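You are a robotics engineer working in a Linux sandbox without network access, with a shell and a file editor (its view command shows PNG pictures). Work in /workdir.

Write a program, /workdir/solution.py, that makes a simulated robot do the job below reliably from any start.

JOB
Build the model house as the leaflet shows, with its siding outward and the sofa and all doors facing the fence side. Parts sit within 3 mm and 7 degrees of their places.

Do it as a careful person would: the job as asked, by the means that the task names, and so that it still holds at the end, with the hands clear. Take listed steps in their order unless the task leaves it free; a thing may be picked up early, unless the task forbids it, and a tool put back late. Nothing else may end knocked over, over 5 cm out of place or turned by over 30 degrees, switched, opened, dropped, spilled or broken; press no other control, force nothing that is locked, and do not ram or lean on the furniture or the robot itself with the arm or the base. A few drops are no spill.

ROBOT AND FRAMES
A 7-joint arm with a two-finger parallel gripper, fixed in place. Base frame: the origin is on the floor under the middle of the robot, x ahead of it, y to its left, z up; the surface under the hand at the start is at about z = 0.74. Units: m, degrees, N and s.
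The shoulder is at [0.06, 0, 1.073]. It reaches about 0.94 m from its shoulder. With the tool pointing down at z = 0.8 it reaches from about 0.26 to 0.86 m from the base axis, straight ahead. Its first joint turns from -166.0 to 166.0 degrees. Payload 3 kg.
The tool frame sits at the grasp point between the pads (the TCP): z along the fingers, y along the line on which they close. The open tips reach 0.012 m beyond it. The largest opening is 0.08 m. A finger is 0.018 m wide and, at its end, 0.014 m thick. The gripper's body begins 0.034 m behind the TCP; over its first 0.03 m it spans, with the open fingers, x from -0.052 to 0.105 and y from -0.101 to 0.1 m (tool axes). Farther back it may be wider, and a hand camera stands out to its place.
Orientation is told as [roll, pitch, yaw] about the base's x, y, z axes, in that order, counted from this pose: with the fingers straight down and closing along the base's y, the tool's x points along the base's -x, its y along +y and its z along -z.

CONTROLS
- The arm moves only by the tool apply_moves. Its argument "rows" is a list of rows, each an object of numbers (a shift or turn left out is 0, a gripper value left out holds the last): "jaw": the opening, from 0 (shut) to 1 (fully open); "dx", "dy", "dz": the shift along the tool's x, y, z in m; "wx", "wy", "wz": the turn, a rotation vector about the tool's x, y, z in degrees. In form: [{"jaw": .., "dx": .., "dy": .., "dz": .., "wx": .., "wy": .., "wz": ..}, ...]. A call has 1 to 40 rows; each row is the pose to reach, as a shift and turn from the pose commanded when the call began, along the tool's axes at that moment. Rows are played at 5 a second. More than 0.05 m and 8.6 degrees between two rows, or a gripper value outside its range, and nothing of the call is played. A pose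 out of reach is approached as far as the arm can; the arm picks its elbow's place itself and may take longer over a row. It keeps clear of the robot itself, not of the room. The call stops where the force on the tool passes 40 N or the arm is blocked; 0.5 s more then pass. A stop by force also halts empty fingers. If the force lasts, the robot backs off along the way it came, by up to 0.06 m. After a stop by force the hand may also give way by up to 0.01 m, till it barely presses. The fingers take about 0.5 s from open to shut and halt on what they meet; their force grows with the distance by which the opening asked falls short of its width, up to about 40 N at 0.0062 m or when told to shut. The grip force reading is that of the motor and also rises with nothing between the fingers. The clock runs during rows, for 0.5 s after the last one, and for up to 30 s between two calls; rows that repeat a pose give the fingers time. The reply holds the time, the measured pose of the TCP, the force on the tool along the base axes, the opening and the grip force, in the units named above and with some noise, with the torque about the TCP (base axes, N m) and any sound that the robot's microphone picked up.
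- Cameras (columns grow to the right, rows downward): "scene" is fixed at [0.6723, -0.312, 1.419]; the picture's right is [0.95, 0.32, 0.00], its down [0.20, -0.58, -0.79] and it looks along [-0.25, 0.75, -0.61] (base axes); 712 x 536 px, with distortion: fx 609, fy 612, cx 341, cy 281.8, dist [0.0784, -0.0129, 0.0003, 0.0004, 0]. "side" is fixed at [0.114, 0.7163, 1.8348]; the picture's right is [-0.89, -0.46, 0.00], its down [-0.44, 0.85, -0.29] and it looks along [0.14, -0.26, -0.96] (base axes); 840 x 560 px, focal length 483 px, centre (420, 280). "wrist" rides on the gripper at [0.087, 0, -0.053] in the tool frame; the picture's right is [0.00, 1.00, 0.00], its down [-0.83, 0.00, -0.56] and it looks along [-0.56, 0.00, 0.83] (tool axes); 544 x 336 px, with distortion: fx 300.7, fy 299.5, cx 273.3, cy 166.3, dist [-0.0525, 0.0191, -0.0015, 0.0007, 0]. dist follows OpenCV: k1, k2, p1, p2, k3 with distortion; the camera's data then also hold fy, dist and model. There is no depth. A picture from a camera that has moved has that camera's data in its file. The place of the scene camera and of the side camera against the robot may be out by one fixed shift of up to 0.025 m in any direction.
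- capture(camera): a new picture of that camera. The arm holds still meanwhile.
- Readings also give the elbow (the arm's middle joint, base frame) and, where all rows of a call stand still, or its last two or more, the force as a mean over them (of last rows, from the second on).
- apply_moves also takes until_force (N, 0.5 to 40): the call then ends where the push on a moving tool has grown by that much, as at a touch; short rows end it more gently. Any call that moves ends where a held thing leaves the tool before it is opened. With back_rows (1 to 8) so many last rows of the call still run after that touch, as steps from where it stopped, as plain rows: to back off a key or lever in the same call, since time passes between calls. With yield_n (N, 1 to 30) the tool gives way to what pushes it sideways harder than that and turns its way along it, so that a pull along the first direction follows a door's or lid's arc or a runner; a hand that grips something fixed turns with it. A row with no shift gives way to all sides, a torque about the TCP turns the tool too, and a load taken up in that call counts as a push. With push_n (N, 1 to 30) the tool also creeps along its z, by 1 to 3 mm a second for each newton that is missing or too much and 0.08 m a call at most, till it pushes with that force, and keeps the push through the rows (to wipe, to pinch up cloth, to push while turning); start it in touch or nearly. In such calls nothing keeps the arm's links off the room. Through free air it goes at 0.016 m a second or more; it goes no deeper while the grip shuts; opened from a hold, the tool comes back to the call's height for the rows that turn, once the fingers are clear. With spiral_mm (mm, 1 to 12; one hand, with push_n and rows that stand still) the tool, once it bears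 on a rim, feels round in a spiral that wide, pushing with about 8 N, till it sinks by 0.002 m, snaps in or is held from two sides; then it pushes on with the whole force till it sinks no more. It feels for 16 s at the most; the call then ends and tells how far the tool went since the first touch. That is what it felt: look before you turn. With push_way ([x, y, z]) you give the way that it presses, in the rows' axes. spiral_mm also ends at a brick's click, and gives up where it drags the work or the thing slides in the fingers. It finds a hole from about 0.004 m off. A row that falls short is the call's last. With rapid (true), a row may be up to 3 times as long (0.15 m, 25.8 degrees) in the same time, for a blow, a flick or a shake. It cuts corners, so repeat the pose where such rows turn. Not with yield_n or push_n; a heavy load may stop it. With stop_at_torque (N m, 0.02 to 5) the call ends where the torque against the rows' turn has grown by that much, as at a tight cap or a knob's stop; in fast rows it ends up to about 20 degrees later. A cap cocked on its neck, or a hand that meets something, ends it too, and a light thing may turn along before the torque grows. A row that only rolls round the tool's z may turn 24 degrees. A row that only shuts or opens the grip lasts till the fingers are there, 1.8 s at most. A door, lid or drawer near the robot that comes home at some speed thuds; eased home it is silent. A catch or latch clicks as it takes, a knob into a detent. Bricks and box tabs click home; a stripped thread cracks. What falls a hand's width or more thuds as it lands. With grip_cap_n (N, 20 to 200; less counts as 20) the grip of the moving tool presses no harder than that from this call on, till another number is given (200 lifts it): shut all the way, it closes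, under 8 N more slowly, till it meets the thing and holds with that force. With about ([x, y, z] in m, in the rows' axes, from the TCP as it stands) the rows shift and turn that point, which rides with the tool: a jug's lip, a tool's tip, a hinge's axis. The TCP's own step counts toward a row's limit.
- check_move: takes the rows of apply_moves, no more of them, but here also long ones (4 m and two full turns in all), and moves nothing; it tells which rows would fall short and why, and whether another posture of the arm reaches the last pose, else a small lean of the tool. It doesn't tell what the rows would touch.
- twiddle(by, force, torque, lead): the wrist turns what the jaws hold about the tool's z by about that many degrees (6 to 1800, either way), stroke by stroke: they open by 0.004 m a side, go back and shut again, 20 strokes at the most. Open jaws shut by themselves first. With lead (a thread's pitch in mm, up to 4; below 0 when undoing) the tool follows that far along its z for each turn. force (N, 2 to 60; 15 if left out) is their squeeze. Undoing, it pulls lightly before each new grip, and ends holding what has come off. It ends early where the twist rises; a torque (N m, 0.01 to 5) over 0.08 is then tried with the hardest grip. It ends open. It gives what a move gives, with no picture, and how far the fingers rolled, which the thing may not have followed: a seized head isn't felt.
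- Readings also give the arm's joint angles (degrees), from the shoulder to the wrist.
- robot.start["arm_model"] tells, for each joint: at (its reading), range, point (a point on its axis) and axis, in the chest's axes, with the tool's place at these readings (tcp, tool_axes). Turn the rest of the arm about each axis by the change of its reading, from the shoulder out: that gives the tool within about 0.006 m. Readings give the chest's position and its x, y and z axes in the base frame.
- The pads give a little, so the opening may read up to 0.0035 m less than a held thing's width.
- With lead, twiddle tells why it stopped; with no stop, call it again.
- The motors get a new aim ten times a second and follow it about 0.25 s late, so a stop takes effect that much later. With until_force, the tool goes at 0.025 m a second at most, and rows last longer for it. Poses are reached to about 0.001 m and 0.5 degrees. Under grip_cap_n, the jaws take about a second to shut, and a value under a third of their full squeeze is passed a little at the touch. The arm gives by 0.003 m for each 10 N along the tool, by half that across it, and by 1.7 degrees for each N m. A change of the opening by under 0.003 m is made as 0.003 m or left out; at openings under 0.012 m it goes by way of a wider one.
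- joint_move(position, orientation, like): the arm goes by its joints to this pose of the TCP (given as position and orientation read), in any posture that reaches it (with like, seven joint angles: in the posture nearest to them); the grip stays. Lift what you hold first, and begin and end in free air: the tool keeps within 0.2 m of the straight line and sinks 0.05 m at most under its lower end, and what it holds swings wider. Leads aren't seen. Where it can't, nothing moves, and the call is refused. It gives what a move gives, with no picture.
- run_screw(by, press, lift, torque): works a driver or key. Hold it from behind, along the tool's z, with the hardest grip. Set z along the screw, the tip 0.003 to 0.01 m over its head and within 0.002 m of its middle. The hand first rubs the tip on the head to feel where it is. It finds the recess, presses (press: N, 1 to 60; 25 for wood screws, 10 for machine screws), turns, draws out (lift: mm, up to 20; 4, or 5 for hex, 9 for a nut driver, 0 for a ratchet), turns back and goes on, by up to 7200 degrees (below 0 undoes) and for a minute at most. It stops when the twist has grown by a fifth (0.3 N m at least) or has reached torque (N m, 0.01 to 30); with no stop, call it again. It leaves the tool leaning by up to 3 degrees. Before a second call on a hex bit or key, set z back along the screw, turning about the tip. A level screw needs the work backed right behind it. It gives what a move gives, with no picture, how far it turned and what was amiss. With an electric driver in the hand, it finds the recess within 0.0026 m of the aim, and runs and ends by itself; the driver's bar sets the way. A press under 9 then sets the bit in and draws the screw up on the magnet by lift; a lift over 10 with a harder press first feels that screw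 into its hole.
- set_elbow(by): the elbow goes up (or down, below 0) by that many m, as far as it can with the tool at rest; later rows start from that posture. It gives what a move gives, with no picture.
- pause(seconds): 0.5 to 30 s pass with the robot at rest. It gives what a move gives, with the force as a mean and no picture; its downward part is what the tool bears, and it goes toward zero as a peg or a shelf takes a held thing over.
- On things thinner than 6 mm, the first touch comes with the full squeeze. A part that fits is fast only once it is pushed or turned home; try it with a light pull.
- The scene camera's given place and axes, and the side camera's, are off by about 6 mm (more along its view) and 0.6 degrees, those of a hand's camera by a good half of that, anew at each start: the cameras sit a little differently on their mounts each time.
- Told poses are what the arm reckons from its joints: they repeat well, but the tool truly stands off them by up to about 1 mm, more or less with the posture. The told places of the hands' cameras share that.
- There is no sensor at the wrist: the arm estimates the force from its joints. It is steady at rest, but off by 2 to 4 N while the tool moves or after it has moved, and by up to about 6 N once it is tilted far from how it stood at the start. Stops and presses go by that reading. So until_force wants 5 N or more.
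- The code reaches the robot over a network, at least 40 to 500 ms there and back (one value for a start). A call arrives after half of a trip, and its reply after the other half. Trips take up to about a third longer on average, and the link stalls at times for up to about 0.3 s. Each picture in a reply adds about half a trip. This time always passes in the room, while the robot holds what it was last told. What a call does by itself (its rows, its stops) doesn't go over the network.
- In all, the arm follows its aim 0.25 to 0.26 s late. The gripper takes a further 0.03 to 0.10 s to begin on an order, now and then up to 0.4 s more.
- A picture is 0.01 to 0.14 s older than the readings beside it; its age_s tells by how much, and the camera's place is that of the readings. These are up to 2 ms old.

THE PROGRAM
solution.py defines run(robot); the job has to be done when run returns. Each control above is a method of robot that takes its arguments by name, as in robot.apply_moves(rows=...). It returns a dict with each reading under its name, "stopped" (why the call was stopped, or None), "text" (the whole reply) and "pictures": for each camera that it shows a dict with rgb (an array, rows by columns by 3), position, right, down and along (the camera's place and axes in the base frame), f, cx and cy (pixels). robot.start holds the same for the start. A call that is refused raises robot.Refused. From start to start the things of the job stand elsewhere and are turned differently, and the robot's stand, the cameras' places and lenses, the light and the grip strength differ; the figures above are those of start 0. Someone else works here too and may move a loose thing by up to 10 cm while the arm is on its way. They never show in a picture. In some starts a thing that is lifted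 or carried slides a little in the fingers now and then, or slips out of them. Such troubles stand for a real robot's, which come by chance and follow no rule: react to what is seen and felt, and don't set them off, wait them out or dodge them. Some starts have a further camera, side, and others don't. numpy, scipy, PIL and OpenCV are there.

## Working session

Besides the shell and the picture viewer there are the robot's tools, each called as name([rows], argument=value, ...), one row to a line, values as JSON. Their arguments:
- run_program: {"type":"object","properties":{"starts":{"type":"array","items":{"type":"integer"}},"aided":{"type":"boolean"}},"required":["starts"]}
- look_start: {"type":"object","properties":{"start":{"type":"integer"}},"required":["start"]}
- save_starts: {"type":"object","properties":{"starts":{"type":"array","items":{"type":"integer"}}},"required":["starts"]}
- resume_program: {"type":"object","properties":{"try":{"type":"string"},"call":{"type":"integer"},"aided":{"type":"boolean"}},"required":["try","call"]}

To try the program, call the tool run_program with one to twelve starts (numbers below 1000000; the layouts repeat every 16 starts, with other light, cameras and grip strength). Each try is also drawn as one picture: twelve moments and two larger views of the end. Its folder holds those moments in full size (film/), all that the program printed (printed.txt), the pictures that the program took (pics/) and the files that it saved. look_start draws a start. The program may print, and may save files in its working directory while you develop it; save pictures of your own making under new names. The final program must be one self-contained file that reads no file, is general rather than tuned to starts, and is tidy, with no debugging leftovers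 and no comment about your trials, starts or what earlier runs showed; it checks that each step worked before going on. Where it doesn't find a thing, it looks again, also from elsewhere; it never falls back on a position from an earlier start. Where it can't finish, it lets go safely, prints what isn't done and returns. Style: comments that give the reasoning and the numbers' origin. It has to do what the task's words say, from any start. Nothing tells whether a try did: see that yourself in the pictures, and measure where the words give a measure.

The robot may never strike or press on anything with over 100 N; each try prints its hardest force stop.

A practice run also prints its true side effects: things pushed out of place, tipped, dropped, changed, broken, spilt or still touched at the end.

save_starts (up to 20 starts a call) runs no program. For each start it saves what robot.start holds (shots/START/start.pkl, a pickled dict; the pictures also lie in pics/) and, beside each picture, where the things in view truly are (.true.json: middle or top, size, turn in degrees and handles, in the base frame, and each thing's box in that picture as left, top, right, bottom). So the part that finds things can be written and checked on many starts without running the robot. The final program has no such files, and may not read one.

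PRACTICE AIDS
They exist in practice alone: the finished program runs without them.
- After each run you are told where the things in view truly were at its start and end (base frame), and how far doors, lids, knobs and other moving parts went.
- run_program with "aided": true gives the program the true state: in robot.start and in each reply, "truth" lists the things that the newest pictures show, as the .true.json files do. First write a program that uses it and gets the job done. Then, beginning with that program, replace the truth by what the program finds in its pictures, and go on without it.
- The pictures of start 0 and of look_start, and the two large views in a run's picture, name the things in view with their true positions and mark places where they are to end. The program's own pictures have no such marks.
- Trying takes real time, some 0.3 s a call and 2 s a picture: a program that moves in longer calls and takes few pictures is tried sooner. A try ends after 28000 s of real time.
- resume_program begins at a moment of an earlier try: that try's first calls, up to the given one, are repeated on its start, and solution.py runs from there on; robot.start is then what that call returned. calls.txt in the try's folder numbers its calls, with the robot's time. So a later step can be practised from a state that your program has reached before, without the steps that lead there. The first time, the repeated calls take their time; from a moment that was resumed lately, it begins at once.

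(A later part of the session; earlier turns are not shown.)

```bash
cd /workdir && cat src/d_find.py; sed -n '/def pull_rack/,/^    def [a-z]/p' src/i_a_push.py; cat dev/st.py dev/heldtest.py
```

```text
# ---------------------------------------------------------------- finding things

RESTING = (5, 5, 0.4, 0.15, 0.15, 6)   # leeway of a thing that stands on something level
CELL = 4 * MM


def grid_step(shape):
    return float(np.clip(shape.radius / 14, 1.5 * MM, 10 * MM))


def turned_about_middle(shape, at, axis, angles):
    pivot = pose(apply(at, shape.middle))
    return [pivot @ turn(axis, angle) @ inv(pivot) @ at for angle in angles]


def turn_step(shape):
    """An angle that moves the shape's rim by a little more than a step of the search."""
    return np.degrees(1.6 * grid_step(shape) / shape.radius)


class Finder(Sight):
    """Finds shapes in pictures: first by their paint, then by their edges."""

    def patches(self, view, paints):
        if paints == ("steel",):
            # Grey on the grey table: a patch that is darker and bluer than a plain table round it.
            tint = view.tint - self.table_tint.astype(np.float32)
            own, around = cv2.GaussianBlur(tint, (0, 0), 2), cv2.medianBlur(
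                np.clip(tint * 100 + 128, 0, 255).astype(np.uint8), 41) / np.float32(100) - 1.28
            odd = np.clip((own - around) @ [-10, 10, -1.5], 0, 1)
            return (odd * (np.abs(own) < (0.1, 0.1, 0.9)).all(2)
                    * (np.abs(around) < (0.04, 0.04, 0.55)).all(2)).astype(np.float32)
        return np.max([self.likeness(view.tint, paint) for paint in paints], axis=0)

    def covered(self, view, bodies):
        """The pixels that these bodies or the fingers take up."""
        mask = np.zeros(view.rgb.shape[:2], np.uint8)
        mask[FINGER_ROW:] = 1
        for body in bodies:
            for corners in body.shape.corners:
                points = apply(self.in_camera(view, body), corners)
                if points[:, 2].min() > 0.03:
                    cv2.fillConvexPoly(mask, cv2.convexHull(view.pixels(points)[0].astype(np.int32)), 1)
        return cv2.dilate(mask, np.ones((5, 5), np.uint8)).astype(np.float32)

    def from_above(self, views, images, centre, span, height, others=()):
        """Cells of a level plane, and the mean of what the images show there beside the others."""
        line = np.arange(-span, span, CELL)
        cells = np.stack(np.meshgrid(centre[0] + line, centre[1] + line, [height]), -1).reshape(-1, 3)
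        total, looks = np.zeros((2, len(cells)))
        for view, image in zip(views, images):
            uv, inside = view.pixels(apply(inv(view.tool @ self.mount), cells))
            inside[inside] = sample(self.covered(view, others), uv[inside]) < 0.5
            total[inside] += sample(image, uv[inside])
            looks += inside
        return cells, (total / (looks + 0.6)).reshape(len(line), -1)

    def seeds(self, views, shape, height, centre, span, others):
        """Places where all views that look there see a patch of its paint, the best first."""
        patches = [self.patches(view, shape.paints) for view in views]
        cells, level = self.from_above(views, patches, centre, span, height, others)
        width = np.sort(shape.high - shape.low)[1] / CELL
        level = ndimage.gaussian_filter(level, width / 4)
        # A small thing is a patch on its own, not a piece of a large one.
        level = level - 0.7 * ndimage.gaussian_filter(level, width)
        peaks = np.flatnonzero((level == ndimage.maximum_filter(level, max(width, 5))) & (level > 0.02))
        return cells[peaks[np.argsort(-level.ravel()[peaks])]]

    def best_views(self, views, point, count):
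        """The nearest views that have a point well inside their picture."""
        ranked = []
        for view in views:
            own = apply(inv(view.tool @ self.mount), [point])
            (u, v), inside = (a[0] for a in view.pixels(own))
            edge = min(u, view.size[0] - u, v, FINGER_ROW + 40 - v)
            if inside and edge > 0:
                ranked.append((np.linalg.norm(own) + 0.3 * max(0, 1 - edge / 60), view))
        return [view for _, view in sorted(ranked, key=lambda r: r[0])[:count]]

    def judge(self, views, body, others):
        return Finding(body, *self.quality(views, body, others))

    def locate(self, views, body, others, starts, span, leeway=RESTING, axes=(X, Y), keep=3):
        """Searches about these poses and fits the best; gives Findings, the best first."""
        shape, step, out = body.shape, grid_step(body.shape), []
        for at in self.search(views, body, others, starts, span, step, axes, keep):
            if step > 2.5 * MM:
                near = turned_about_middle(shape, at, np.cross(*axes), np.linspace(-1, 1, 9) * turn_step(shape))
                at = self.search(views, body, others, near, 1.6 * step, step / 4, axes, keep=1)[0]
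            out.append(self.judge(views, self.fit(views, body.moved(at), others, leeway, (4, 2))[0], others))
        return sorted(out, key=lambda f: -f.merit)

    def either_way(self, views, body, others):
        """A standing body fitted as it is and turned round, the better Finding first."""
        both = []
        for at in (body.at, body.at @ turn(Z, 180)):
            both += self.locate(views, body, others, [at], 2 * grid_step(body.shape) + 0.1 * body.shape.radius)[:1]
        return sorted(both, key=lambda f: -f.merit)

    def standing_near(self, views, body, others, floor, point, span):
        """The best Finding of a body that stands upright near a point, turned any way."""
        shape = body.shape
        start = shift(point[0], point[1], floor - shape.low[2]) @ pose(-shape.middle * [1, 1, 0])
        starts = turned_about_middle(shape, start, Z, np.arange(0, shape.period + 1e-3, turn_step(shape)))
        return self.locate(views, body, others, starts, span)[0]


class Finding:
    def __init__(self, body, edges, paint, support=0):
        self.body, self.edges, self.paint, self.support = body, edges, paint, support
        # The right paint alone proves little: the table is as pale as a fence.
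        self.merit = edges + min(paint, 1.7 * edges)
    def pull_rack(self):
        """By the part that stands in it, draws the rack nearer, once, if its fences are at the end of the reach."""
        rack, start = self.things["rack"], self.arm.aim
        ways = [(SHOULDER - b.at[:3, 3]) * [1, 1, 0] for b in self.things.values() if self.carriers[b.name] == "rack"]
        way = max(ways, key=np.linalg.norm, default=0 * X)
        if self.pulled or np.linalg.norm(way) < FARTHEST:
            return
        room = Room([b for b in self.things.values() if self.stand_under(b.name) != "rack"], self.table - 1)
        for aside in (0, 20, -20, 40, -40):
            move = pose(PULL * apply(turn(Z, aside), unit(way)))
            if room.passes([move @ start], apply(inv(start) @ rack.at, skin_of(RACK)), 5 * MM):
                self.arm.go([move @ start], row=4.5 * MM, until_force=BUMP)
                self.follow(rack.moved(pose((self.arm.aim - start)[:3, 3]) @ rack.at))
                self.pulled = True
                return

    def slides(self, part, room, way):
"""dev: load a dumped state. st(run,n) -> (S, view, things, held, d)"""
exec(open('/workdir/dev/data.py').read())
import json
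SHN={**KINDS,'base':BASE,'rack':RACK,'full rack':FULL_RACK,'leaflet':LEAFLET,'surroundings':SURROUNDINGS}
def pic(run,n,width=0.08,ahead=0.0):
    r=glob.glob(f'/workdir/runs/{run}*')[0]; caps=[int(l.split()[0]) for l in open(r+'/calls.txt') if 'capture' in l]
    F=sorted(glob.glob(r+'/pics/*_wrist.json'),key=lambda f:int(os.path.basename(f).split('_')[0])); f=F[caps.index(n)-len(caps)]; p=json.load(open(f)); p['rgb']=cv2.imread(f[:-4]+'png')[:,:,::-1].copy()
    v=View(p,width,ahead); v.tool0=v.tool.copy(); return v
def st(run,n,tag=''):
    f=sorted(glob.glob(f'/workdir/runs/{run}*/st/{n:03d}_*{tag}*.pkl'))[-1]; d=pickle.load(open(f,'rb')); S=Tracer(); S.mount=d['mount']; S.table_tint=d['white']
    dec=lambda x: x and Body(x[0],SHN[x[1]],x[2],x[3])
    return S,pic(run,d['pic'],d['width'],d.get('ahead',0)),{x[0]:dec(x) for x in d['things']},dec(d['held']),d
exec(open('/workdir/dev/replay.py').read())
import re
def six(t): v=np.array(t.split(),float); return from_step(np.r_[v[:3]*MM,np.radians(v[3:])])
def cases(pat):
    for f in sorted(glob.glob(f'/workdir/runs/{pat}*/log.txt')):
        run=f.split('/')[-2]; first=False
        if not os.path.exists(f[:-7]+'calls.txt'): continue
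        for l in open(f):
            if ' TAKE ' in l: first=True
            if 'see_held' in l and 'vs truth' in l:
                a=l.split('see_held')[1].split(); s=l.split('| slid')[1].split()
                if first or 'SLID' in l: yield run,int(l.split()[0][1:]),six(' '.join((s if 'SLID' in l else a)[2:8])),first
                first=False
def err(b,body):
    at=inv(b.arm.skew)@b.arm.at@body.at; c=apply(at,body.shape.middle); key=[k for k,v in SHN.items() if v is body.shape][0].split()[-1]
    t=min((t for t in b.d['truth'] if key in t['name']),key=lambda t:np.linalg.norm(c-t['centre'])); return (c-t['centre'])*1000
out=[]
for pat in sys.argv[1:]:
  for run,n,delta,first in cases(pat):
    if not first: continue
    b=offline(run,n,'held'); before=b.held.moved(inv(delta)@b.held.at); v=pic(run,b.d['pic'],b.d['width']); R=[]
    for blocked in (False,True): b.held=before; b.see_held(v,blocked); R.append(b.held)
    e0,e1,e2=(err(b,x) for x in (before,*R)); N=np.linalg.norm; out.append((N(e0),N(e1),N(e2)))
    if max(out[-1])>1.9 or apart(R[1].at,before.at)[1]>2: print(run,n,before.name,'before',e0.round(1),e1.round(1),e2.round(1),fmt(R[0].at@inv(before.at)),fmt(R[1].at@inv(before.at)))
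out=np.array(out); print(len(out),np.percentile(out,[50,90,99],axis=0).T)
```

```bash
cd /workdir && cat dev/replay.py dev/show.py; cat src/c_view.py | sed -n '/^class Sight/,$p'; python dev/show.py 2 2 037_start245:109 037_start245:112 037_start245:90 037_start245:129
```

```text
"""dev: offline survey from a run's recorded pictures"""
exec(open('/workdir/dev/st.py').read())
for _m in sorted(glob.glob('/workdir/src/[g-z]_*.py')): exec(compile(open(_m).read(),_m,'exec'),globals())
def all_views(run):
    r=glob.glob(f'/workdir/runs/{run}*')[0]; return [pic(run,int(l.split()[0])) for l in open(r+'/calls.txt') if 'capture' in l]
class Fake:
    class Refused(Exception): pass
    def __init__(s,run):
        k=int(run.split('start')[1])%16; s.start=pickle.load(open(f'/workdir/shots/{k}/start.pkl','rb')); s.start.setdefault('stopped',None)
def offline(run,n=None,tag=''):
    """a Builder in the dumped state n of a run"""
    b=Builder(Fake(run))
    if n is not None:
        f=sorted(glob.glob(f'/workdir/runs/{run}*/st/{n:03d}_*{tag}*.pkl'))[0]; d=pickle.load(open(f,'rb')); dec=lambda x: x and Body(x[0],SHN[x[1]],x[2],x[3])
        b.things={x[0]:dec(x) for x in d['things']}; b.carriers=d['carriers']; b.held=dec(d['held']); b.sight.mount=d['mount']; b.sight.table_tint=d['white']
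        b.table=d['table']; b.used=b.built={'base':'base','rack':'rack',**d['built']}; b.arm.aim=d['aim']; b.arm.at=d['at']; b.arm.width=d['width']; b.arm.skew=d['skew']; b.unknown=TALLEST['loose part']; b.views=[]; b.d=d
        b.top=Body('table',TABLE_TOP,d['top'] if 'top' in d else b.things['leaflet'].at@shift(0,-0.09)); b.put(Body('surroundings',SURROUNDINGS,b.top.at))
    return b
def replay(run):
    b=Builder(Fake(run)); V=all_views(run); b.V=V
    b.look_at=lambda *a: V.pop(0) if V else None
    return b
def mosaic(b,views,frame,xr=(-0.8,0.8),yr=(-0.75,0.4),res=0.003):
    xs,ys=np.meshgrid(np.arange(*xr,res),np.arange(yr[1],yr[0],-res)); P=apply(frame,np.c_[xs.ravel(),ys.ravel(),0*xs.ravel()]); P[:,2]=b.table
    out=np.zeros((len(P),3)); best=np.full(len(P),9.)
    for v in views:
        q=apply(inv(v.tool@b.sight.mount),P); uv,ok=v.pixels(q); ok&=uv[:,1]<FINGER_ROW; dist=np.linalg.norm(q,axis=1); ok&=dist<best
        out[ok]=sample(v.rgb,uv[ok]); best[ok]=dist[ok]
    im=np.ascontiguousarray((255*(out.reshape(xs.shape+(3,))[:,:,::-1]/255)**0.75).astype(np.uint8))
    px=lambda p:(np.c_[(apply(inv(frame),p)[:,0]-xr[0])/res,(yr[1]-apply(inv(frame),p)[:,1])/res]).astype(np.int32)
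    return im,px
def fake_slots(b):
    b.slots=[(Place('rack',(*s,0,y),8),l*MM) for s,l in zip(RACK_FENCE_SLOTS+RACK_WALL_SLOTS,(76,76,119,96,96,119)) for y in (0,180)]
def find_state(run,tag): return int(os.path.basename(sorted(glob.glob(f'/workdir/runs/{run}/st/*{tag}*.pkl'))[0])[:3])
def leg_text(b,r):
    if not r: return 'NO WAY'
    c,leg,place=r; g=leg.grasp; T=[a@h.like@g.tool for a,h in ((leg.start.at,leg.take),(b.goal(place),Stand(leg.start.moved(b.goal(place)),b.room(leg.start.name)).hold(leg.index,False)))]
    return 'total %.1f leg %.1f w%.0f a%d at %s lean %.0f/%.0f -> %s %s up %s'%(c,leg.cost,g.width/MM,g.area,np.round(g.tool[:3,3]/MM),*[np.degrees(np.arccos(-t[2,2]*0.99999))*(1 if t[2,0]>0 else -1) for t in T],place.carrier,np.round(place.at[:2,3]/MM),np.round(place.rest[2,:3],1))
"""show.py scale cols RUN:n ... : dumped states drawn over their pictures -> /tmp/a.png"""
import sys
exec(open('/workdir/dev/replay.py').read())
sc,cols=float(sys.argv[1]),int(sys.argv[2]); ims=[]
for a in sys.argv[3:]:
    r,n=a.split(':'); S,v,T,h,d=st(r,int(n))
    im=draw(S,v,[b for b in [*T.values(),h] if b and b.name not in('surroundings','leaflet')],sc); cv2.putText(im,a,(4,14),0,0.5,(0,255,255),1); ims.append(im)
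tile(ims,cols)
class Sight:
    """Lays shapes over pictures and fits their poses to the edges seen."""
    WEAKEST = 2.5   # a step of this strength just stands out from the grain

    def __init__(self):
        self.mount = TOLD_MOUNT.copy()
        self.table_tint = np.zeros(3)

    def in_camera(self, view, body):
        return inv(self.mount) @ (body.at if body.held else inv(view.tool) @ body.at)

    def unhidden(self, view, points, body, others):
        """Which of these points of a body (camera frame) no finger or other body covers."""
        free = np.ones(len(points), bool)
        for other in [body, *others, *fingers(view.opening)]:
            if other is body or other.name != body.name:
                back = inv(self.in_camera(view, other))
                # Other things count a little larger, to keep their outlines out of the search.
                grow = -0.25 * MM if other is body else other.shape.halo
                free &= other.shape.first_hit(back[:3, 3], apply(back, points), grow) == 1
        return free

    def outline(self, view, body, others, spacing=3.0):
        """Visible edge samples: indices, camera points, pixels and normals in the picture."""
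        shape, at = body.shape, self.in_camera(view, body)
        rays = unit(shape.points - inv(at)[:3, 3])
        f1, f2 = -(rays * shape.n1).sum(1), -(rays * shape.n2).sum(1)
        rim = (f1 > 0) != (f2 > 0)
        depth = np.maximum(shape.points @ at[2, :3] + at[2, 3], 0.02)
        across = np.cross(rays, shape.along)
        length = np.linalg.norm(across, axis=1) * shape.EDGE_STEP * MM * view.focal[0] / depth
        # An inner edge of a face seen at a grazing angle melts into that face's other edge.
        keep = (rim | ((np.minimum(f1, f2) > 0.1) & ~shape.rim_only)) & (shape.rank < length / spacing)
        index = np.flatnonzero(keep)
        out = unit(shape.n1[index] + shape.n2[index])
        across = unit(across[index])
        across *= np.where((across * out).sum(1) < 0, -1, 1)[:, None]
        own = shape.points[index] + shape.bevel[index, None] * np.where(rim[index, None], across, out)
        points = apply(at, own)
        uv, good = view.pixels(points)
        good[good] = self.unhidden(view, apply(at, shape.sharp[index[good]]), body, others)
        index, points, uv = index[good], points[good], uv[good]
        ahead = view.pixels(points + shape.along[index] @ at[:3, :3].T * 0.1 * MM)[0]
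        return index, points, uv, unit(ahead - uv)[:, ::-1] * [-1, 1]

    def measure(self, view, body, others, reach):
        """Edge offsets (px), their weights, and their slopes by a small move in the camera frame."""
        index, points, uv, normal = self.outline(view, body, others)
        offset, strength = find_edges(view, uv, normal, reach)
        weight = np.clip((strength - self.WEAKEST) / (3 * self.WEAKEST), 0, 1)
        by_shift = np.c_[normal, -(normal * points[:, :2]).sum(1) / points[:, 2]]
        by_shift *= view.focal[0] / points[:, 2:]
        return index, offset, weight, np.c_[by_shift, np.cross(points, by_shift)]

    def fit(self, views, body, others, leeway, reaches=(5, 3, 2), calibrate=False, known=()):
        """Moves a body onto its edges in the views; with calibrate, the camera's mount too.

        leeway: how far it may be from where it stands, in mm along and degrees about the axes
        of its parent frame. Returns the moved body and the spread of its pose, in the same units.
        """
        scale = np.tile([MM] * 3 + [np.radians(1)] * 3, 2)
        leeway = np.r_[leeway, MOUNT_LEEWAY if calibrate else np.full(6, 1e-4)]
        moved = np.zeros(12)
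        for reach in reaches:
            for _ in range(6):
                pivot = pose(apply(body.at, body.shape.middle))
                lhs, rhs = np.diag(leeway ** -2.0), -moved / leeway ** 2
                for view, thing in itertools.product(views, [body, *known]):
                    index, offset, weight, slope = self.measure(view, thing, others, reach)
                    weight = weight / (1 + (offset / (0.35 * reach)) ** 2) ** 2 / 0.4 ** 2
                    # The samples of one edge share its error, which is larger on a rounded edge.
                    shared = (0.1 * MM + 0.25 * thing.shape.bevel[index]) * np.linalg.norm(slope[:, :3], axis=1)
                    line = thing.shape.line_of[index]
                    weight = weight / (1 + (shared ** 2 + 0.1 ** 2) * np.bincount(line, weight)[line])
                    # What rides with the camera is free of the errors in the arm's own reckoning.
                    weight = weight * (1 if thing is body else 4)
                    by_body = slope @ carry_over(self.in_camera(view, body.moved(pivot)))
                    rows = np.c_[by_body * (thing is body), -slope] * scale
                    lhs += rows.T @ (rows * weight[:, None])
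                    rhs += rows.T @ (weight * offset)
                step = np.linalg.solve(lhs, rhs)
                moved += step
                body = body.moved(pivot @ from_step((step * scale)[:6]) @ inv(pivot) @ body.at)
                if calibrate:
                    self.mount = self.mount @ from_step((step * scale)[6:])
                if np.abs(step).max() < 0.025 * reach:
                    break
        return body, np.sqrt(np.diag(np.linalg.inv(lhs)))[:6]

    def take_white(self, views):
        """The table is the commonest plain grey; its tint stands for the light and the camera."""
        tints = np.concatenate([v.tint[:FINGER_ROW:4, ::4].reshape(-1, 3) for v in views])
        for width in (0.25, 0.08):
            plain = (np.abs(tints - self.table_tint)[:, :2] < width).all(1) & (tints[:, 2] > np.log(45))
            self.table_tint = np.median(tints[plain], axis=0)

    def likeness(self, tints, paints):
        """From 0 to 1: how well tints (last axis) match a paint, or a row of paints."""
        known = np.array([PAINTS[p] for p in np.atleast_1d(paints)], np.float32).reshape(-1, 6)
        off = (tints - self.table_tint.astype(np.float32) - known[:, :3]) / known[:, 3:]
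        return np.exp(-0.25 * (off * off).sum(-1))

    def spots_in_view(self, view, body, others):
        """Camera points and paints of the spots that the camera has a fair look at."""
        shape, at = body.shape, self.in_camera(view, body)
        points = apply(at, shape.spot_points)
        good = view.pixels(points)[1] & ((unit(points) * (shape.spot_normals @ at[:3, :3].T)).sum(1) < -0.25)
        good[good] = self.unhidden(view, points[good], body, others)
        return points[good], shape.spot_paints[good]

    def paint_match(self, views, body, others):
        """The likeness of each spot in view, and the spots' paints."""
        seen = [(view, *self.spots_in_view(view, body, others)) for view in views]
        return (np.concatenate([self.likeness(sample(v.tint, v.pixels(points)[0]), paints)
                                for v, points, paints in seen]),
                np.concatenate([paints for _, _, paints in seen]))

    def quality(self, views, body, others):
        """The shares of its edges and of its paint that are where they should be,
        and how many more of its edge samples are found than chance would find."""
        found = [self.measure(view, body, others, 2) for view in views]
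        edges = np.concatenate([weight * np.exp(-offset ** 2 / 2) for _, offset, weight, _ in found])
        paint, _ = self.paint_match(views, body, others)
        return edges.sum() / (len(edges) + 10), (paint.sum() + 1) / (len(paint) + 2), (edges - 0.3).sum()

    def shows(self, views, body, others):
        """Whether enough of a body would be in the pictures to judge it by."""
        return sum(len(self.outline(view, body, others)[0]) for view in views) > 40

    def search(self, views, body, others, starts, span, step, axes, keep):
        """Slides the body about each starting pose, along two axes; gives the best poses."""
        line = np.arange(-int(span / step), int(span / step) + 1) * step
        grid = (line[:, None, None] * axes[0] + line[:, None] * axes[1]).reshape(-1, 3)
        found = []
        for start in starts:
            trial, sums = body.moved(start), np.zeros((4, len(grid)))
            for view in views:
                distance = np.linalg.norm(apply(self.in_camera(view, trial), body.shape.middle))
                slack = int(np.clip(0.5 * step * view.focal[0] / distance + 0.7, 1, 8))
                moves = grid @ self.in_camera(view, body.moved(np.eye(4)))[:3, :3].T
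                _, edge_points, _, normal = self.outline(view, trial, others, spacing=1.5 + 2.5 * slack)
                spot_points, paints = self.spots_in_view(view, trial, others)
                points = np.r_[edge_points, spot_points]
                uv, inside = view.pixels((moves[:, None] + points).reshape(-1, 3))
                u, v = np.round(uv * inside[:, None]).astype(int).T.reshape(2, len(grid), len(points))
                inside, n = inside.reshape(u.shape), len(edge_points)
                edges = view.ridges(slack)[way_of(normal), v[:, :n], u[:, :n]] * inside[:, :n].astype(float)
                paint = self.likeness(view.tint[v[:, n:], u[:, n:]], paints) * inside[:, n:]
                sums += [edges.sum(1), inside[:, :n].sum(1), paint.sum(1), inside[:, n:].sum(1)]
            score = sums[0] / (sums[1] + 6) + (sums[2] + 0.5) / (sums[3] + 2)
            found.append((score.max(), pose(grid[score.argmax()]) @ start))
        best = []
        for _, at in sorted(found, key=lambda f: -f[0]):
            if len(best) < keep and all(apart(at, b)[0] > 2.5 * step or apart(at, b)[1] > 25 for b in best):
                best.append(at)
        return best


def carry_over(a):
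    """Takes a small move (shift, turn) given in a pose's own frame to its parent frame."""
    out = np.zeros((6, 6))
    out[:3, :3] = out[3:, 3:] = a[:3, :3]
    out[:3, 3:] = np.cross(a[:3, 3], a[:3, :3].T).T
    return out
```

View /tmp/a.png

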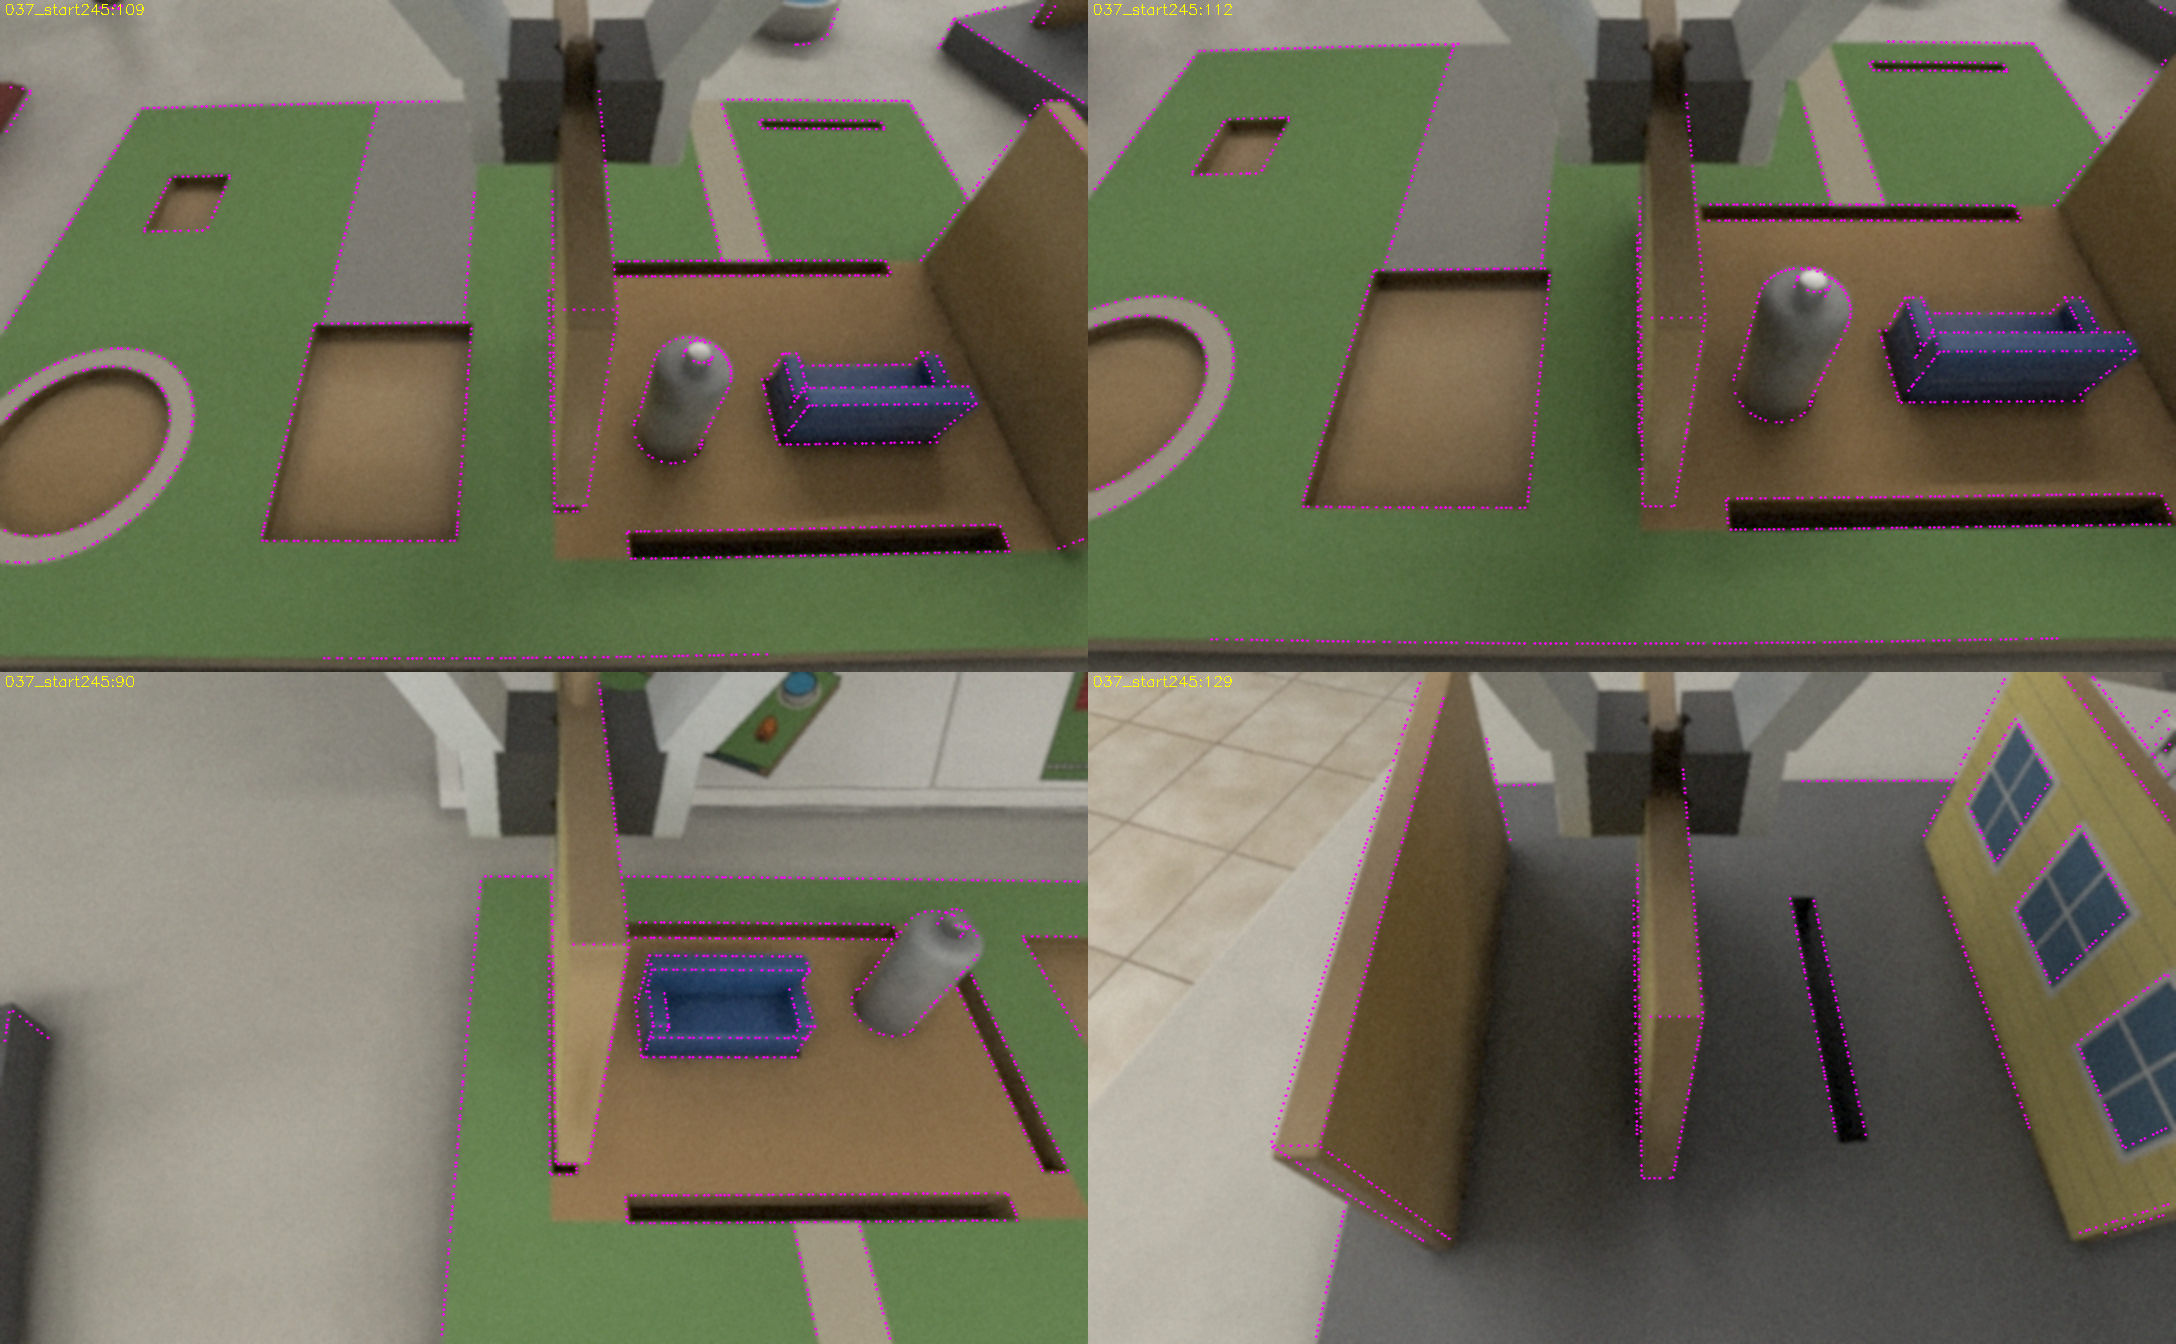

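```bash
cd /workdir && grep -h "PRINT" runs/02[4-9]*/log.txt runs/03[3-9]*/log.txt | sed 's/.*PRINT //' | sed 's/^[a-z ]*: //' | sort | uniq -c | sort -rn; grep "doesn't go in" runs/02[4-9]*/log.txt runs/03[3-9]*/log.txt runs/03[04]*/printed.txt | cut -c1-110; grep -h "spiral_mm" runs/0[23]*/calls.log | sed 's/.*\] //' | sed 's/[0-9.]\+/N/g' | sort | uniq -c | sort -rn | cut -c1-330; grep -h "MOVED" runs/02[4-9]*/log.txt runs/03[3-7]*/log.txt | grep -v "^$" | cut -c1-130 | head -50
```

```text
     87 it slipped out of the fingers
     37 there is no way to take it to its place
     20 it doesn't go in
     13 it isn't where it was
     12 The house is built.
      8 it doesn't seem to sit right
      7 the heater wasn't found
      7 the arm can't get there
      6 the chimney wasn't found
      2 the fingers met something
      1 the jaws didn't close on it
      1 on.py", line 2570, in run
      1 it doesn't get nearer to its place
      1 Stopped: the doghouse couldn't be built in. Not done: doghouse, chimney, right fence, left fence
      1 Not done: doghouse, chimney, right fence, left fence
      1 Not done: doghouse
runs/024_start199/log.txt:[161 386s cpu93] PRINT window wall: it doesn't go in
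runs/024_start199/log.txt:[181 421s cpu101] PRINT window wall: it doesn't go in
runs/027_start211/log.txt:[274 628s cpu137] PRINT attic floor: it doesn't go in
runs/028_start218/log.txt:[554 1486s cpu451] PRINT garage roof: it doesn't go in
runs/028_start218/log.txt:[605 1648s cpu469] PRINT garage roof: it doesn't go in
runs/028_start218/log.txt:[659 1815s cpu484] PRINT garage roof: it doesn't go in
runs/028_start218/log.txt:[713 1981s cpu499] PRINT garage roof: it doesn't go in
runs/028_start218/log.txt:[765 2131s cpu515] PRINT garage roof: it doesn't go in
runs/028_start218/log.txt:[817 2281s cpu533] PRINT garage roof: it doesn't go in
runs/028_start218/log.txt:[869 2432s cpu551] PRINT garage roof: it doesn't go in
runs/028_start218/log.txt:[920 2595s cpu569] PRINT garage roof: it doesn't go in
runs/028_start219/log.txt:[859 2326s cpu806] PRINT right fence: it doesn't go in
runs/028_start220/log.txt:[501 1295s cpu368] PRINT garage roof: it doesn't go in
runs/028_start220/log.txt:[553 1444s cpu386] PRINT garage roof: it doesn't go in
runs/028_start220/log.txt:[602 1585s cpu401] PRINT garage roof: it doesn't go in
runs/028_start220/log.txt:[664 1786s cpu434] PRINT garage roof: it doesn't go in
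runs/033_start230/log.txt:[215 491s cpu91] PRINT door wall: it doesn't go in
runs/033_start231/log.txt:[309 667s cpu125] PRINT door wall: it doesn't go in
runs/036_start238/log.txt:[81 846s cpu12] TROUBLE it doesn't go in
runs/037_start245/log.txt:[124 272s cpu64] PRINT right wall: it doesn't go in
runs/037_start245/log.txt:[141 301s cpu72] PRINT right wall: it doesn't go in
runs/030_start226/printed.txt:right wall: it doesn't go in
runs/034_start235/printed.txt:garage: it doesn't go in
     64 None
     42 stopped in row N: it sank and bears again, or is held from two sides; the commanded pose is now the measured one
[41 113s cpu52]   see_held e0.50 p0.65 -0.4 0.0 10.9 0.0 12.7 -0.0 MOVED 
[344 783s cpu164]   see_held e0.46 p0.68 0.0 0.0 -0.6 -0.2 -1.1 -0.1 MOVED 
[340 829s cpu195]   see_held e0.59 p0.70 -0.7 -0.0 -3.9 0.3 3.2 -0.2 MOVED 
[93 264s cpu105]   see_held e0.63 p0.64 -0.4 0.0 3.4 0.2 -2.9 -0.1 MOVED vs truth [-1.2  0.1 -0.6] yaw -0.0 tilt 92
[538 1434s cpu447]   see_held e0.50 p0.74 0.6 -0.0 4.5 -0.0 -1.1 -0.0 MOVED vs truth [-0.6  0.3 -0.5] yaw -0.0 tilt 0
[575 1528s cpu459]   see_held e0.58 p0.64 -0.2 -0.0 4.4 0.0 -0.1 0.0 MOVED vs truth [-0.2  0.2 -1. ] yaw 0.1 tilt 0
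[629 1698s cpu477]   see_held e0.46 p0.73 -0.4 -0.0 8.6 0.0 8.8 -0.0 MOVED vs truth [ 0.  -0.9 -4.2] yaw 0.1 tilt 1
[635 1722s cpu478]   see_held e0.48 p0.58 0.9 -0.0 -3.6 0.0 -6.2 0.1 MOVED vs truth [-0.2  1.  -0.9] yaw -0.3 tilt 6
[770 2147s cpu520]   see_held e0.81 p0.79 0.1 0.0 3.1 0.0 -0.0 -0.0 MOVED vs truth [ 0.1  0.1 -1.7] yaw 0.2 tilt 0
[822 2298s cpu538]   see_held e0.74 p0.80 -0.1 -0.0 6.1 0.0 -1.5 0.0 MOVED vs truth [ 0.4 -0.4 -0.6] yaw 0.2 tilt 1
[925 2611s cpu573]   see_held e0.77 p0.73 0.1 -0.0 2.9 0.0 1.1 -0.0 MOVED vs truth [ 0.2  0.1 -2. ] yaw 0.2 tilt 0
[947 2658s cpu577]   see_held e0.69 p0.83 0.3 0.0 -1.4 -0.3 -0.4 0.0 MOVED vs truth [-0.5  0.   2. ] yaw 0.3 tilt 0
[143 375s cpu135]   see_held e0.78 p0.82 -0.4 -0.1 0.2 -0.4 1.3 -0.3 MOVED vs truth [-0.4  1.3  0.2] yaw 7.1 tilt 89
[346 869s cpu261]   see_held e0.73 p0.81 -0.1 0.0 3.2 0.1 0.3 0.0 MOVED vs truth [-1.5  0.4 -1.2] yaw 0.1 tilt 0
[203 472s cpu89]   see_held e0.75 p0.78 -0.6 -0.1 1.5 0.5 -8.5 -0.0 MOVED vs truth [0.3 1.3 4.2] yaw -0.2 tilt 9
[418 967s cpu172]   see_held e0.61 p0.64 0.6 -0.1 -1.2 0.1 -0.5 0.1 MOVED vs truth [ 0.1 -0.4  0.3] yaw -0.6 tilt 1
[437 1006s cpu176]   see_held e0.75 p0.82 -1.0 0.1 7.5 0.4 -0.2 0.0 MOVED vs truth [ 0.1 -1.6 -0.1] yaw 0.0 tilt 0
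[312 677s cpu127]   see_held e0.77 p0.63 1.2 -0.4 5.3 -0.2 15.6 0.4 MOVED vs truth [-0.3  1.8 -5.5] yaw 0.0 tilt 12
[726 1740s cpu587]   see_held e0.66 p0.75 -0.2 -0.0 3.1 0.0 -1.1 0.0 MOVED vs truth [-0.4  1.1 -1.4] yaw -0.0 tilt 0
[745 1773s cpu590]   see_held e0.63 p0.65 0.5 -0.2 -0.8 -0.5 0.7 -0.1 MOVED vs truth [ 0.4 -0.5  0.6] yaw 0.5 tilt 0
[940 2246s cpu710]   see_held e0.62 p0.75 -1.2 -0.0 -1.2 -0.0 5.9 -0.0 MOVED vs truth [-0.9  0.6 -0.4] yaw -0.5 tilt 10
[743 1966s cpu430]   see_held e0.33 p0.78 -4.8 -0.0 3.7 -0.1 4.2 0.0 MOVED vs truth [ 0.4 -5.8 -4.7] yaw 1.5 tilt 95
[545 1372s cpu261]   see_held e0.82 p0.55 0.1 0.0 2.4 -0.1 0.2 0.0 MOVED vs truth [-0.4 -0.1 -0.7] yaw -0.2 tilt 0
[598 1508s cpu290]   see_held e0.56 p0.66 -1.9 -0.0 3.3 0.1 12.1 -0.1 MOVED vs truth [ 0.  0. -2.] yaw -0.3 tilt 12
[987 2520s cpu513]   see_held e0.74 p0.21 -0.8 -0.1 3.3 0.0 1.3 -0.1 MOVED vs truth [ 0.2  0.1 -0.5] yaw -0.1 tilt 1
[350 762s cpu155]   see_held e0.57 p0.48 1.0 -0.0 3.5 0.0 -2.8 -0.0 MOVED vs truth [0.5 0.4 0.3] yaw -0.4 tilt 3
[81 165s cpu39]   see_held e0.70 p0.74 2.1 0.1 0.4 0.0 -1.0 0.1 MOVED vs truth [-1.5 -0.8  3.8] yaw -0.6 tilt 0
[252 536s cpu101]   see_held e0.62 p0.72 -0.4 -0.0 6.7 -0.0 -0.3 0.0 MOVED vs truth [ 0.2 -0.6 -1. ] yaw -0.2 tilt 0
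[168 369s cpu75]   see_held e0.57 p0.66 -0.6 0.0 -0.7 -0.1 5.9 -0.0 MOVED vs truth [-1.1  0.7  0.8] yaw -0.2 tilt 0
[246 582s cpu143]   see_held e0.69 p0.73 0.0 -0.0 7.6 -0.0 -0.7 -0.0 MOVED vs truth [-0.8  0.3 -1.3] yaw 0.0 tilt 0
[234 537s cpu112]   see_held e0.54 p0.65 0.4 -0.1 -0.5 -0.4 -1.1 0.1 MOVED vs truth [ 0.5 -0.6  1.7] yaw -0.2 tilt 0
[339 805s cpu182]   see_held e0.75 p0.59 -0.5 -0.2 2.0 -0.2 -1.3 0.0 MOVED vs truth [-0.7  0.6 -1.4] yaw 0.0 tilt 1
```

```bash
cd /workdir && f(){ echo "=== $1"; awk -F'[][ ]' -v a=$2 -v b=$3 '$2>=a && $2<=b' runs/$1/log.txt | grep -v see_stand | cut -c1-135; }; f 024_start199 135 161; f 027_start211 245 274; f 033_start230 190 215; f 033_start231 284 309; f 028_start219 835 859
```

```text
=== 024_start199
[135 320s cpu78]   taken w 5.2 off -0.1 0.0 0.3 0.0 0.3 0.0
[137 326s cpu79]   see_held e0.83 p0.67 0.1 -0.1 -0.0 -0.1 -0.6 -0.1  
[139 335s cpu79]   push5 ok at-end [0.1 0.  0.3] F [ 0.5  1.6 -0.8]
[140 338s cpu79]   push5 STOP at-end [0.1 0.6 7.8] F [-1.   1.3 -0.8]
[141 338s cpu80]   see_held e0.53 p0.67 -0.2 0.2 0.2 0.2 -0.3 -0.0  
[149 353s cpu88]   STAND SOUGHT base e0.67 p0.18 0.0 0.0 -0.1 0.1 -0.0 -0.0
[152 369s cpu90]   see_held e0.62 p0.64 1.5 0.0 0.3 -0.0 -0.4 -0.0  
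[154 375s cpu90]   push5 STOP at-end [-1.5  1.7 52.3] F [-0.1  1.  -1. ]
[155 375s cpu91]   see_held e0.62 p0.67 -0.1 0.0 0.2 -0.0 0.0 -0.0  
[157 380s cpu91]   push5 STOP at-end [-2.1  1.9 51.6] F [-1.2  1.5 -0.4]
[158 380s cpu92]   see_held e0.64 p0.63 0.3 -0.0 0.2 -0.0 -0.5 -0.0  
[160 386s cpu92]   push5 STOP at-end [-3.8  3.9 50.9] F [ 0.8  0.7 -2.1]
[161 386s cpu93]   see_held e0.60 p0.67 -0.4 0.0 0.1 0.0 -0.8 -0.0  
[161 386s cpu93] PRINT window wall: it doesn't go in
[161 386s cpu95]   TO rack [  0. -68.] up [0. 0. 1.] lean -0
=== 027_start211
[249 571s cpu125]   STAND SOUGHT base e0.36 p0.50 -0.1 -0.0 0.0 -0.0 0.0 0.1
[252 582s cpu126]   see_held e0.75 p0.75 -0.0 -0.0 0.0 -0.0 0.0 -0.0  
[255 588s cpu126]   call set_elbow {'by': 0.2} stopped: None [] F [-1.0, -1.4, 0.0] w 0.0494 j [113.7, 2.9, -52.2, 116.0, 19.7, 66.3, 7
[258 593s cpu126]   call set_elbow {'by': 0.2} stopped: None [] F [-0.6, -1.9, 0.4] w 0.0494 j [107.5, 1.2, -47.1, 114.7, 1.1, 80.7, -0
[262 600s cpu131]   STAND SOUGHT base e0.35 p0.50 0.2 -0.0 0.0 -0.0 -0.0 -0.1
[265 611s cpu132]   see_held e0.77 p0.76 -0.0 -0.0 -0.0 -0.0 0.0 0.0  
[266 614s cpu132]   call set_elbow {'by': 0.2} stopped: None [] F [-1.3, -0.1, -0.4] w 0.0494 j [102.2, 26.0, -33.2, 126.3, 16.4, 14.0,
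[274 628s cpu137]   STAND SOUGHT base e0.32 p0.50 -0.1 -0.0 -0.2 -0.0 -0.0 0.1
[274 628s cpu137] PRINT attic floor: it doesn't go in
[274 628s cpu138]   TO None [-225. -270.] up [0. 0. 1.] lean -20
=== 033_start230
[192 449s cpu88]   see_part e0.89 p0.80 -0.4 0.5 -0.8 0.2 -0.3 0.4 vs truth [ 1.4 -0.4 -0. ] yaw -0.6 tilt 0
[194 454s cpu88]   push10 ok at-end [ 0.5 -0.3 -0.1] F [-0.7 -1.3 -1.9]
[197 460s cpu88]   taken w 5.2 off -0.3 0.0 -0.2 -0.0 -0.0 -0.0
[197 460s cpu88]   TO base [-75. -10.] up [0. 0. 1.] lean 10
[200 466s cpu88]   see_held e0.59 p0.78 1.1 -0.4 0.2 -0.3 -0.2 -0.4  vs truth [-0.5  1.6  6. ] yaw 0.2 tilt 4
[202 472s cpu89]   push5 STOP at-end [ 0.2  2.8 49. ] F [-1.4  0.5 -0.4]
[203 472s cpu89]   see_held e0.75 p0.78 -0.6 -0.1 1.5 0.5 -8.5 -0.0 MOVED vs truth [0.3 1.3 4.2] yaw -0.2 tilt 9
[205 477s cpu89]   push5 STOP at-end [ 0.4  5.  51.8] F [0.4 0.  0.6]
[206 477s cpu90]   see_held e0.75 p0.78 0.0 -0.0 0.1 0.2 -0.6 -0.1  vs truth [ 0.1 -0.2  4.5] yaw -0.2 tilt 3
[208 482s cpu90]   push5 STOP at-end [ 0.1  1.2 53.7] F [ 0.8 -0.5  3.1]
[209 482s cpu90]   see_held e0.78 p0.78 -0.0 -0.0 0.0 0.0 -0.3 0.0  vs truth [-0.4  0.7  4.3] yaw 0.2 tilt 2
[211 486s cpu90]   push5 STOP at-end [ 0.9  4.7 51.7] F [-0.3 -0.2 -1.9]
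[212 486s cpu91]   see_held e0.78 p0.76 -0.2 0.0 0.0 0.3 -0.3 0.0  vs truth [-0.3  0.5  4.4] yaw -0.3 tilt 4
[214 491s cpu91]   push5 STOP at-end [ 0.3  1.6 51.9] F [-0.7 -1.1  1.3]
[215 491s cpu91]   see_held e0.81 p0.78 -0.0 -0.0 0.1 -0.1 -0.6 0.0  vs truth [0.2 0.5 4.4] yaw -0.4 tilt 4
[215 491s cpu91] PRINT door wall: it doesn't go in
[215 491s cpu92]   TO rack [  0. -68.] up [0. 0. 1.] lean 10
=== 033_start231
[286 607s cpu121]   see_held e0.78 p0.67 0.2 -0.1 -0.0 -0.0 -0.0 -0.0  vs truth [-0.1 -0.6 -0.3] yaw -0.4 tilt 0
[288 611s cpu121]   push5 ok at-end [-0.1  0.1  0.4] F [1.2 0.1 1.5]
[289 613s cpu121]   push5 STOP at-end [-0.3  0.3 11. ] F [2.5 0.  2.8]
[290 613s cpu122]   see_held e0.87 p0.64 0.2 -0.0 -0.0 -0.0 0.0 0.0  vs truth [ 0.2 -0.4 -0.3] yaw 0.1 tilt 0
[292 616s cpu122]   push5 ok at-end [-0.4 -0.2  0.4] F [0.8 0.1 1.5]
[293 617s cpu122]   push5 STOP at-end [-0.4  0.  10.6] F [0.  1.2 2.6]
[294 617s cpu122]   see_held e0.88 p0.63 0.2 -0.0 -0.0 -0.0 0.0 -0.0  vs truth [-0.2 -1.  -0.6] yaw 0.1 tilt 0
[295 635s cpu122]   SPIRAL [-2.5 -1.5 -0.1] 0.3 -2.9 -0.1 0.7 0.3 0.8
[296 635s cpu123]   see_held e0.86 p0.66 0.1 -0.0 -0.0 0.0 -0.0 0.0  vs truth [ 0.1 -0.4 -0.8] yaw 0.1 tilt 0
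[298 639s cpu123]   push5 ok at-end [-0.2 -0.2 -1.3] F [0.  0.  1.4]
[299 640s cpu123]   push5 STOP at-end [-0.3  0.2 10.8] F [1.  0.6 3.2]
[300 640s cpu124]   see_held e0.86 p0.67 0.1 0.0 -0.0 -0.0 0.0 -0.1  vs truth [-0.7 -0.5 -0.6] yaw 0.0 tilt 0
[301 658s cpu124]   SPIRAL [ 3.1 -1.  -0.4] -1.8 1.8 2.0 -0.3 0.4 -0.0
[302 658s cpu124]   see_held e0.77 p0.64 -0.0 0.3 0.0 0.3 0.0 -0.3  vs truth [-0.5 -0.2 -1. ] yaw 0.3 tilt 0
[304 662s cpu124]   push5 STOP at-end [-0.  -1.  -1.5] F [1.2 0.  2.3]
[305 662s cpu125]   see_held e0.76 p0.67 -0.1 0.1 0.0 0.1 0.0 -0.1  vs truth [ 0.  -0.4 -0.7] yaw 0.4 tilt 1
[307 665s cpu125]   push5 ok at-end [ 0.4 -0.3 -1. ] F [0.9 0.9 2.8]
[308 667s cpu125]   push5 STOP at-end [-0.1  0.2 10.2] F [0.9 0.1 3.1]
[309 667s cpu125]   see_held e0.77 p0.66 -0.1 0.0 0.0 0.0 0.0 0.0  vs truth [ 0.4 -0.7 -0.7] yaw 0.3 tilt 1
[309 667s cpu125] PRINT door wall: it doesn't go in
[309 667s cpu127]   TO None [ 400. -220.] up [0. 0. 1.] lean -40
=== 028_start219
[837 2292s cpu799]   see_part e0.72 p0.87 -0.1 0.1 -0.1 -0.6 0.0 -0.0 vs truth [-0.1  0.9 -1.5] yaw -8.8 tilt 90
[839 2296s cpu799]   push10 ok at-end [-0.3  0.1  0. ] F [ 1.  -0.5  1.4]
[842 2300s cpu799]   taken w 5.1 off 0.2 0.0 -0.1 0.0 0.1 0.0
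[842 2300s cpu799]   TO rack [  0. -22.] up [0. 0. 1.] lean 50
[844 2306s cpu800]   see_held e0.66 p0.80 0.9 -0.2 0.1 -0.1 -0.4 0.2  vs truth [-1.  -0.2 -1.9] yaw -0.5 tilt 1
[846 2310s cpu800]   push5 STOP at-end [0.2 0.3 2.7] F [-0.1  0.1  1.3]
[847 2310s cpu801]   see_held e0.64 p0.78 0.4 0.0 -0.1 -0.0 -0.2 0.1  vs truth [-1.2  0.5 -1.7] yaw -0.3 tilt 0
[849 2314s cpu801]   push5 STOP at-end [0.9 0.5 3.2] F [1.6 0.9 0.3]
[850 2314s cpu803]   see_held e0.63 p0.76 0.1 -0.0 -0.1 -0.0 -0.2 0.0  vs truth [-0.4  0.6 -1.5] yaw 0.0 tilt 0
[852 2318s cpu803]   push5 STOP at-end [-0.1  0.8  3.2] F [1.9 0.9 0.5]
[853 2318s cpu804]   see_held e0.61 p0.77 0.1 -0.0 -0.1 0.0 -0.0 -0.0  vs truth [-1.3 -0.1 -1.3] yaw 0.0 tilt 1
[855 2322s cpu804]   push5 STOP at-end [-0.1  0.2  3.2] F [-0.5 -0.7  1.1]
[856 2322s cpu805]   see_held e0.66 p0.77 0.1 0.0 -0.0 0.0 -0.1 0.0  vs truth [-0.5  0.1 -1.2] yaw 0.0 tilt 1
[858 2326s cpu805]   push5 STOP at-end [-0.5  0.4  3. ] F [2.2 1.5 1.9]
[859 2326s cpu806]   see_held e0.67 p0.75 0.0 0.0 -0.1 0.0 -0.1 -0.0  vs truth [-0.7  0.4 -1.6] yaw 0.0 tilt 1
[859 2326s cpu806] PRINT right fence: it doesn't go in
[859 2326s cpu808]   TO None [ 450. -195.] up [0. 0. 1.] lean 50
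```

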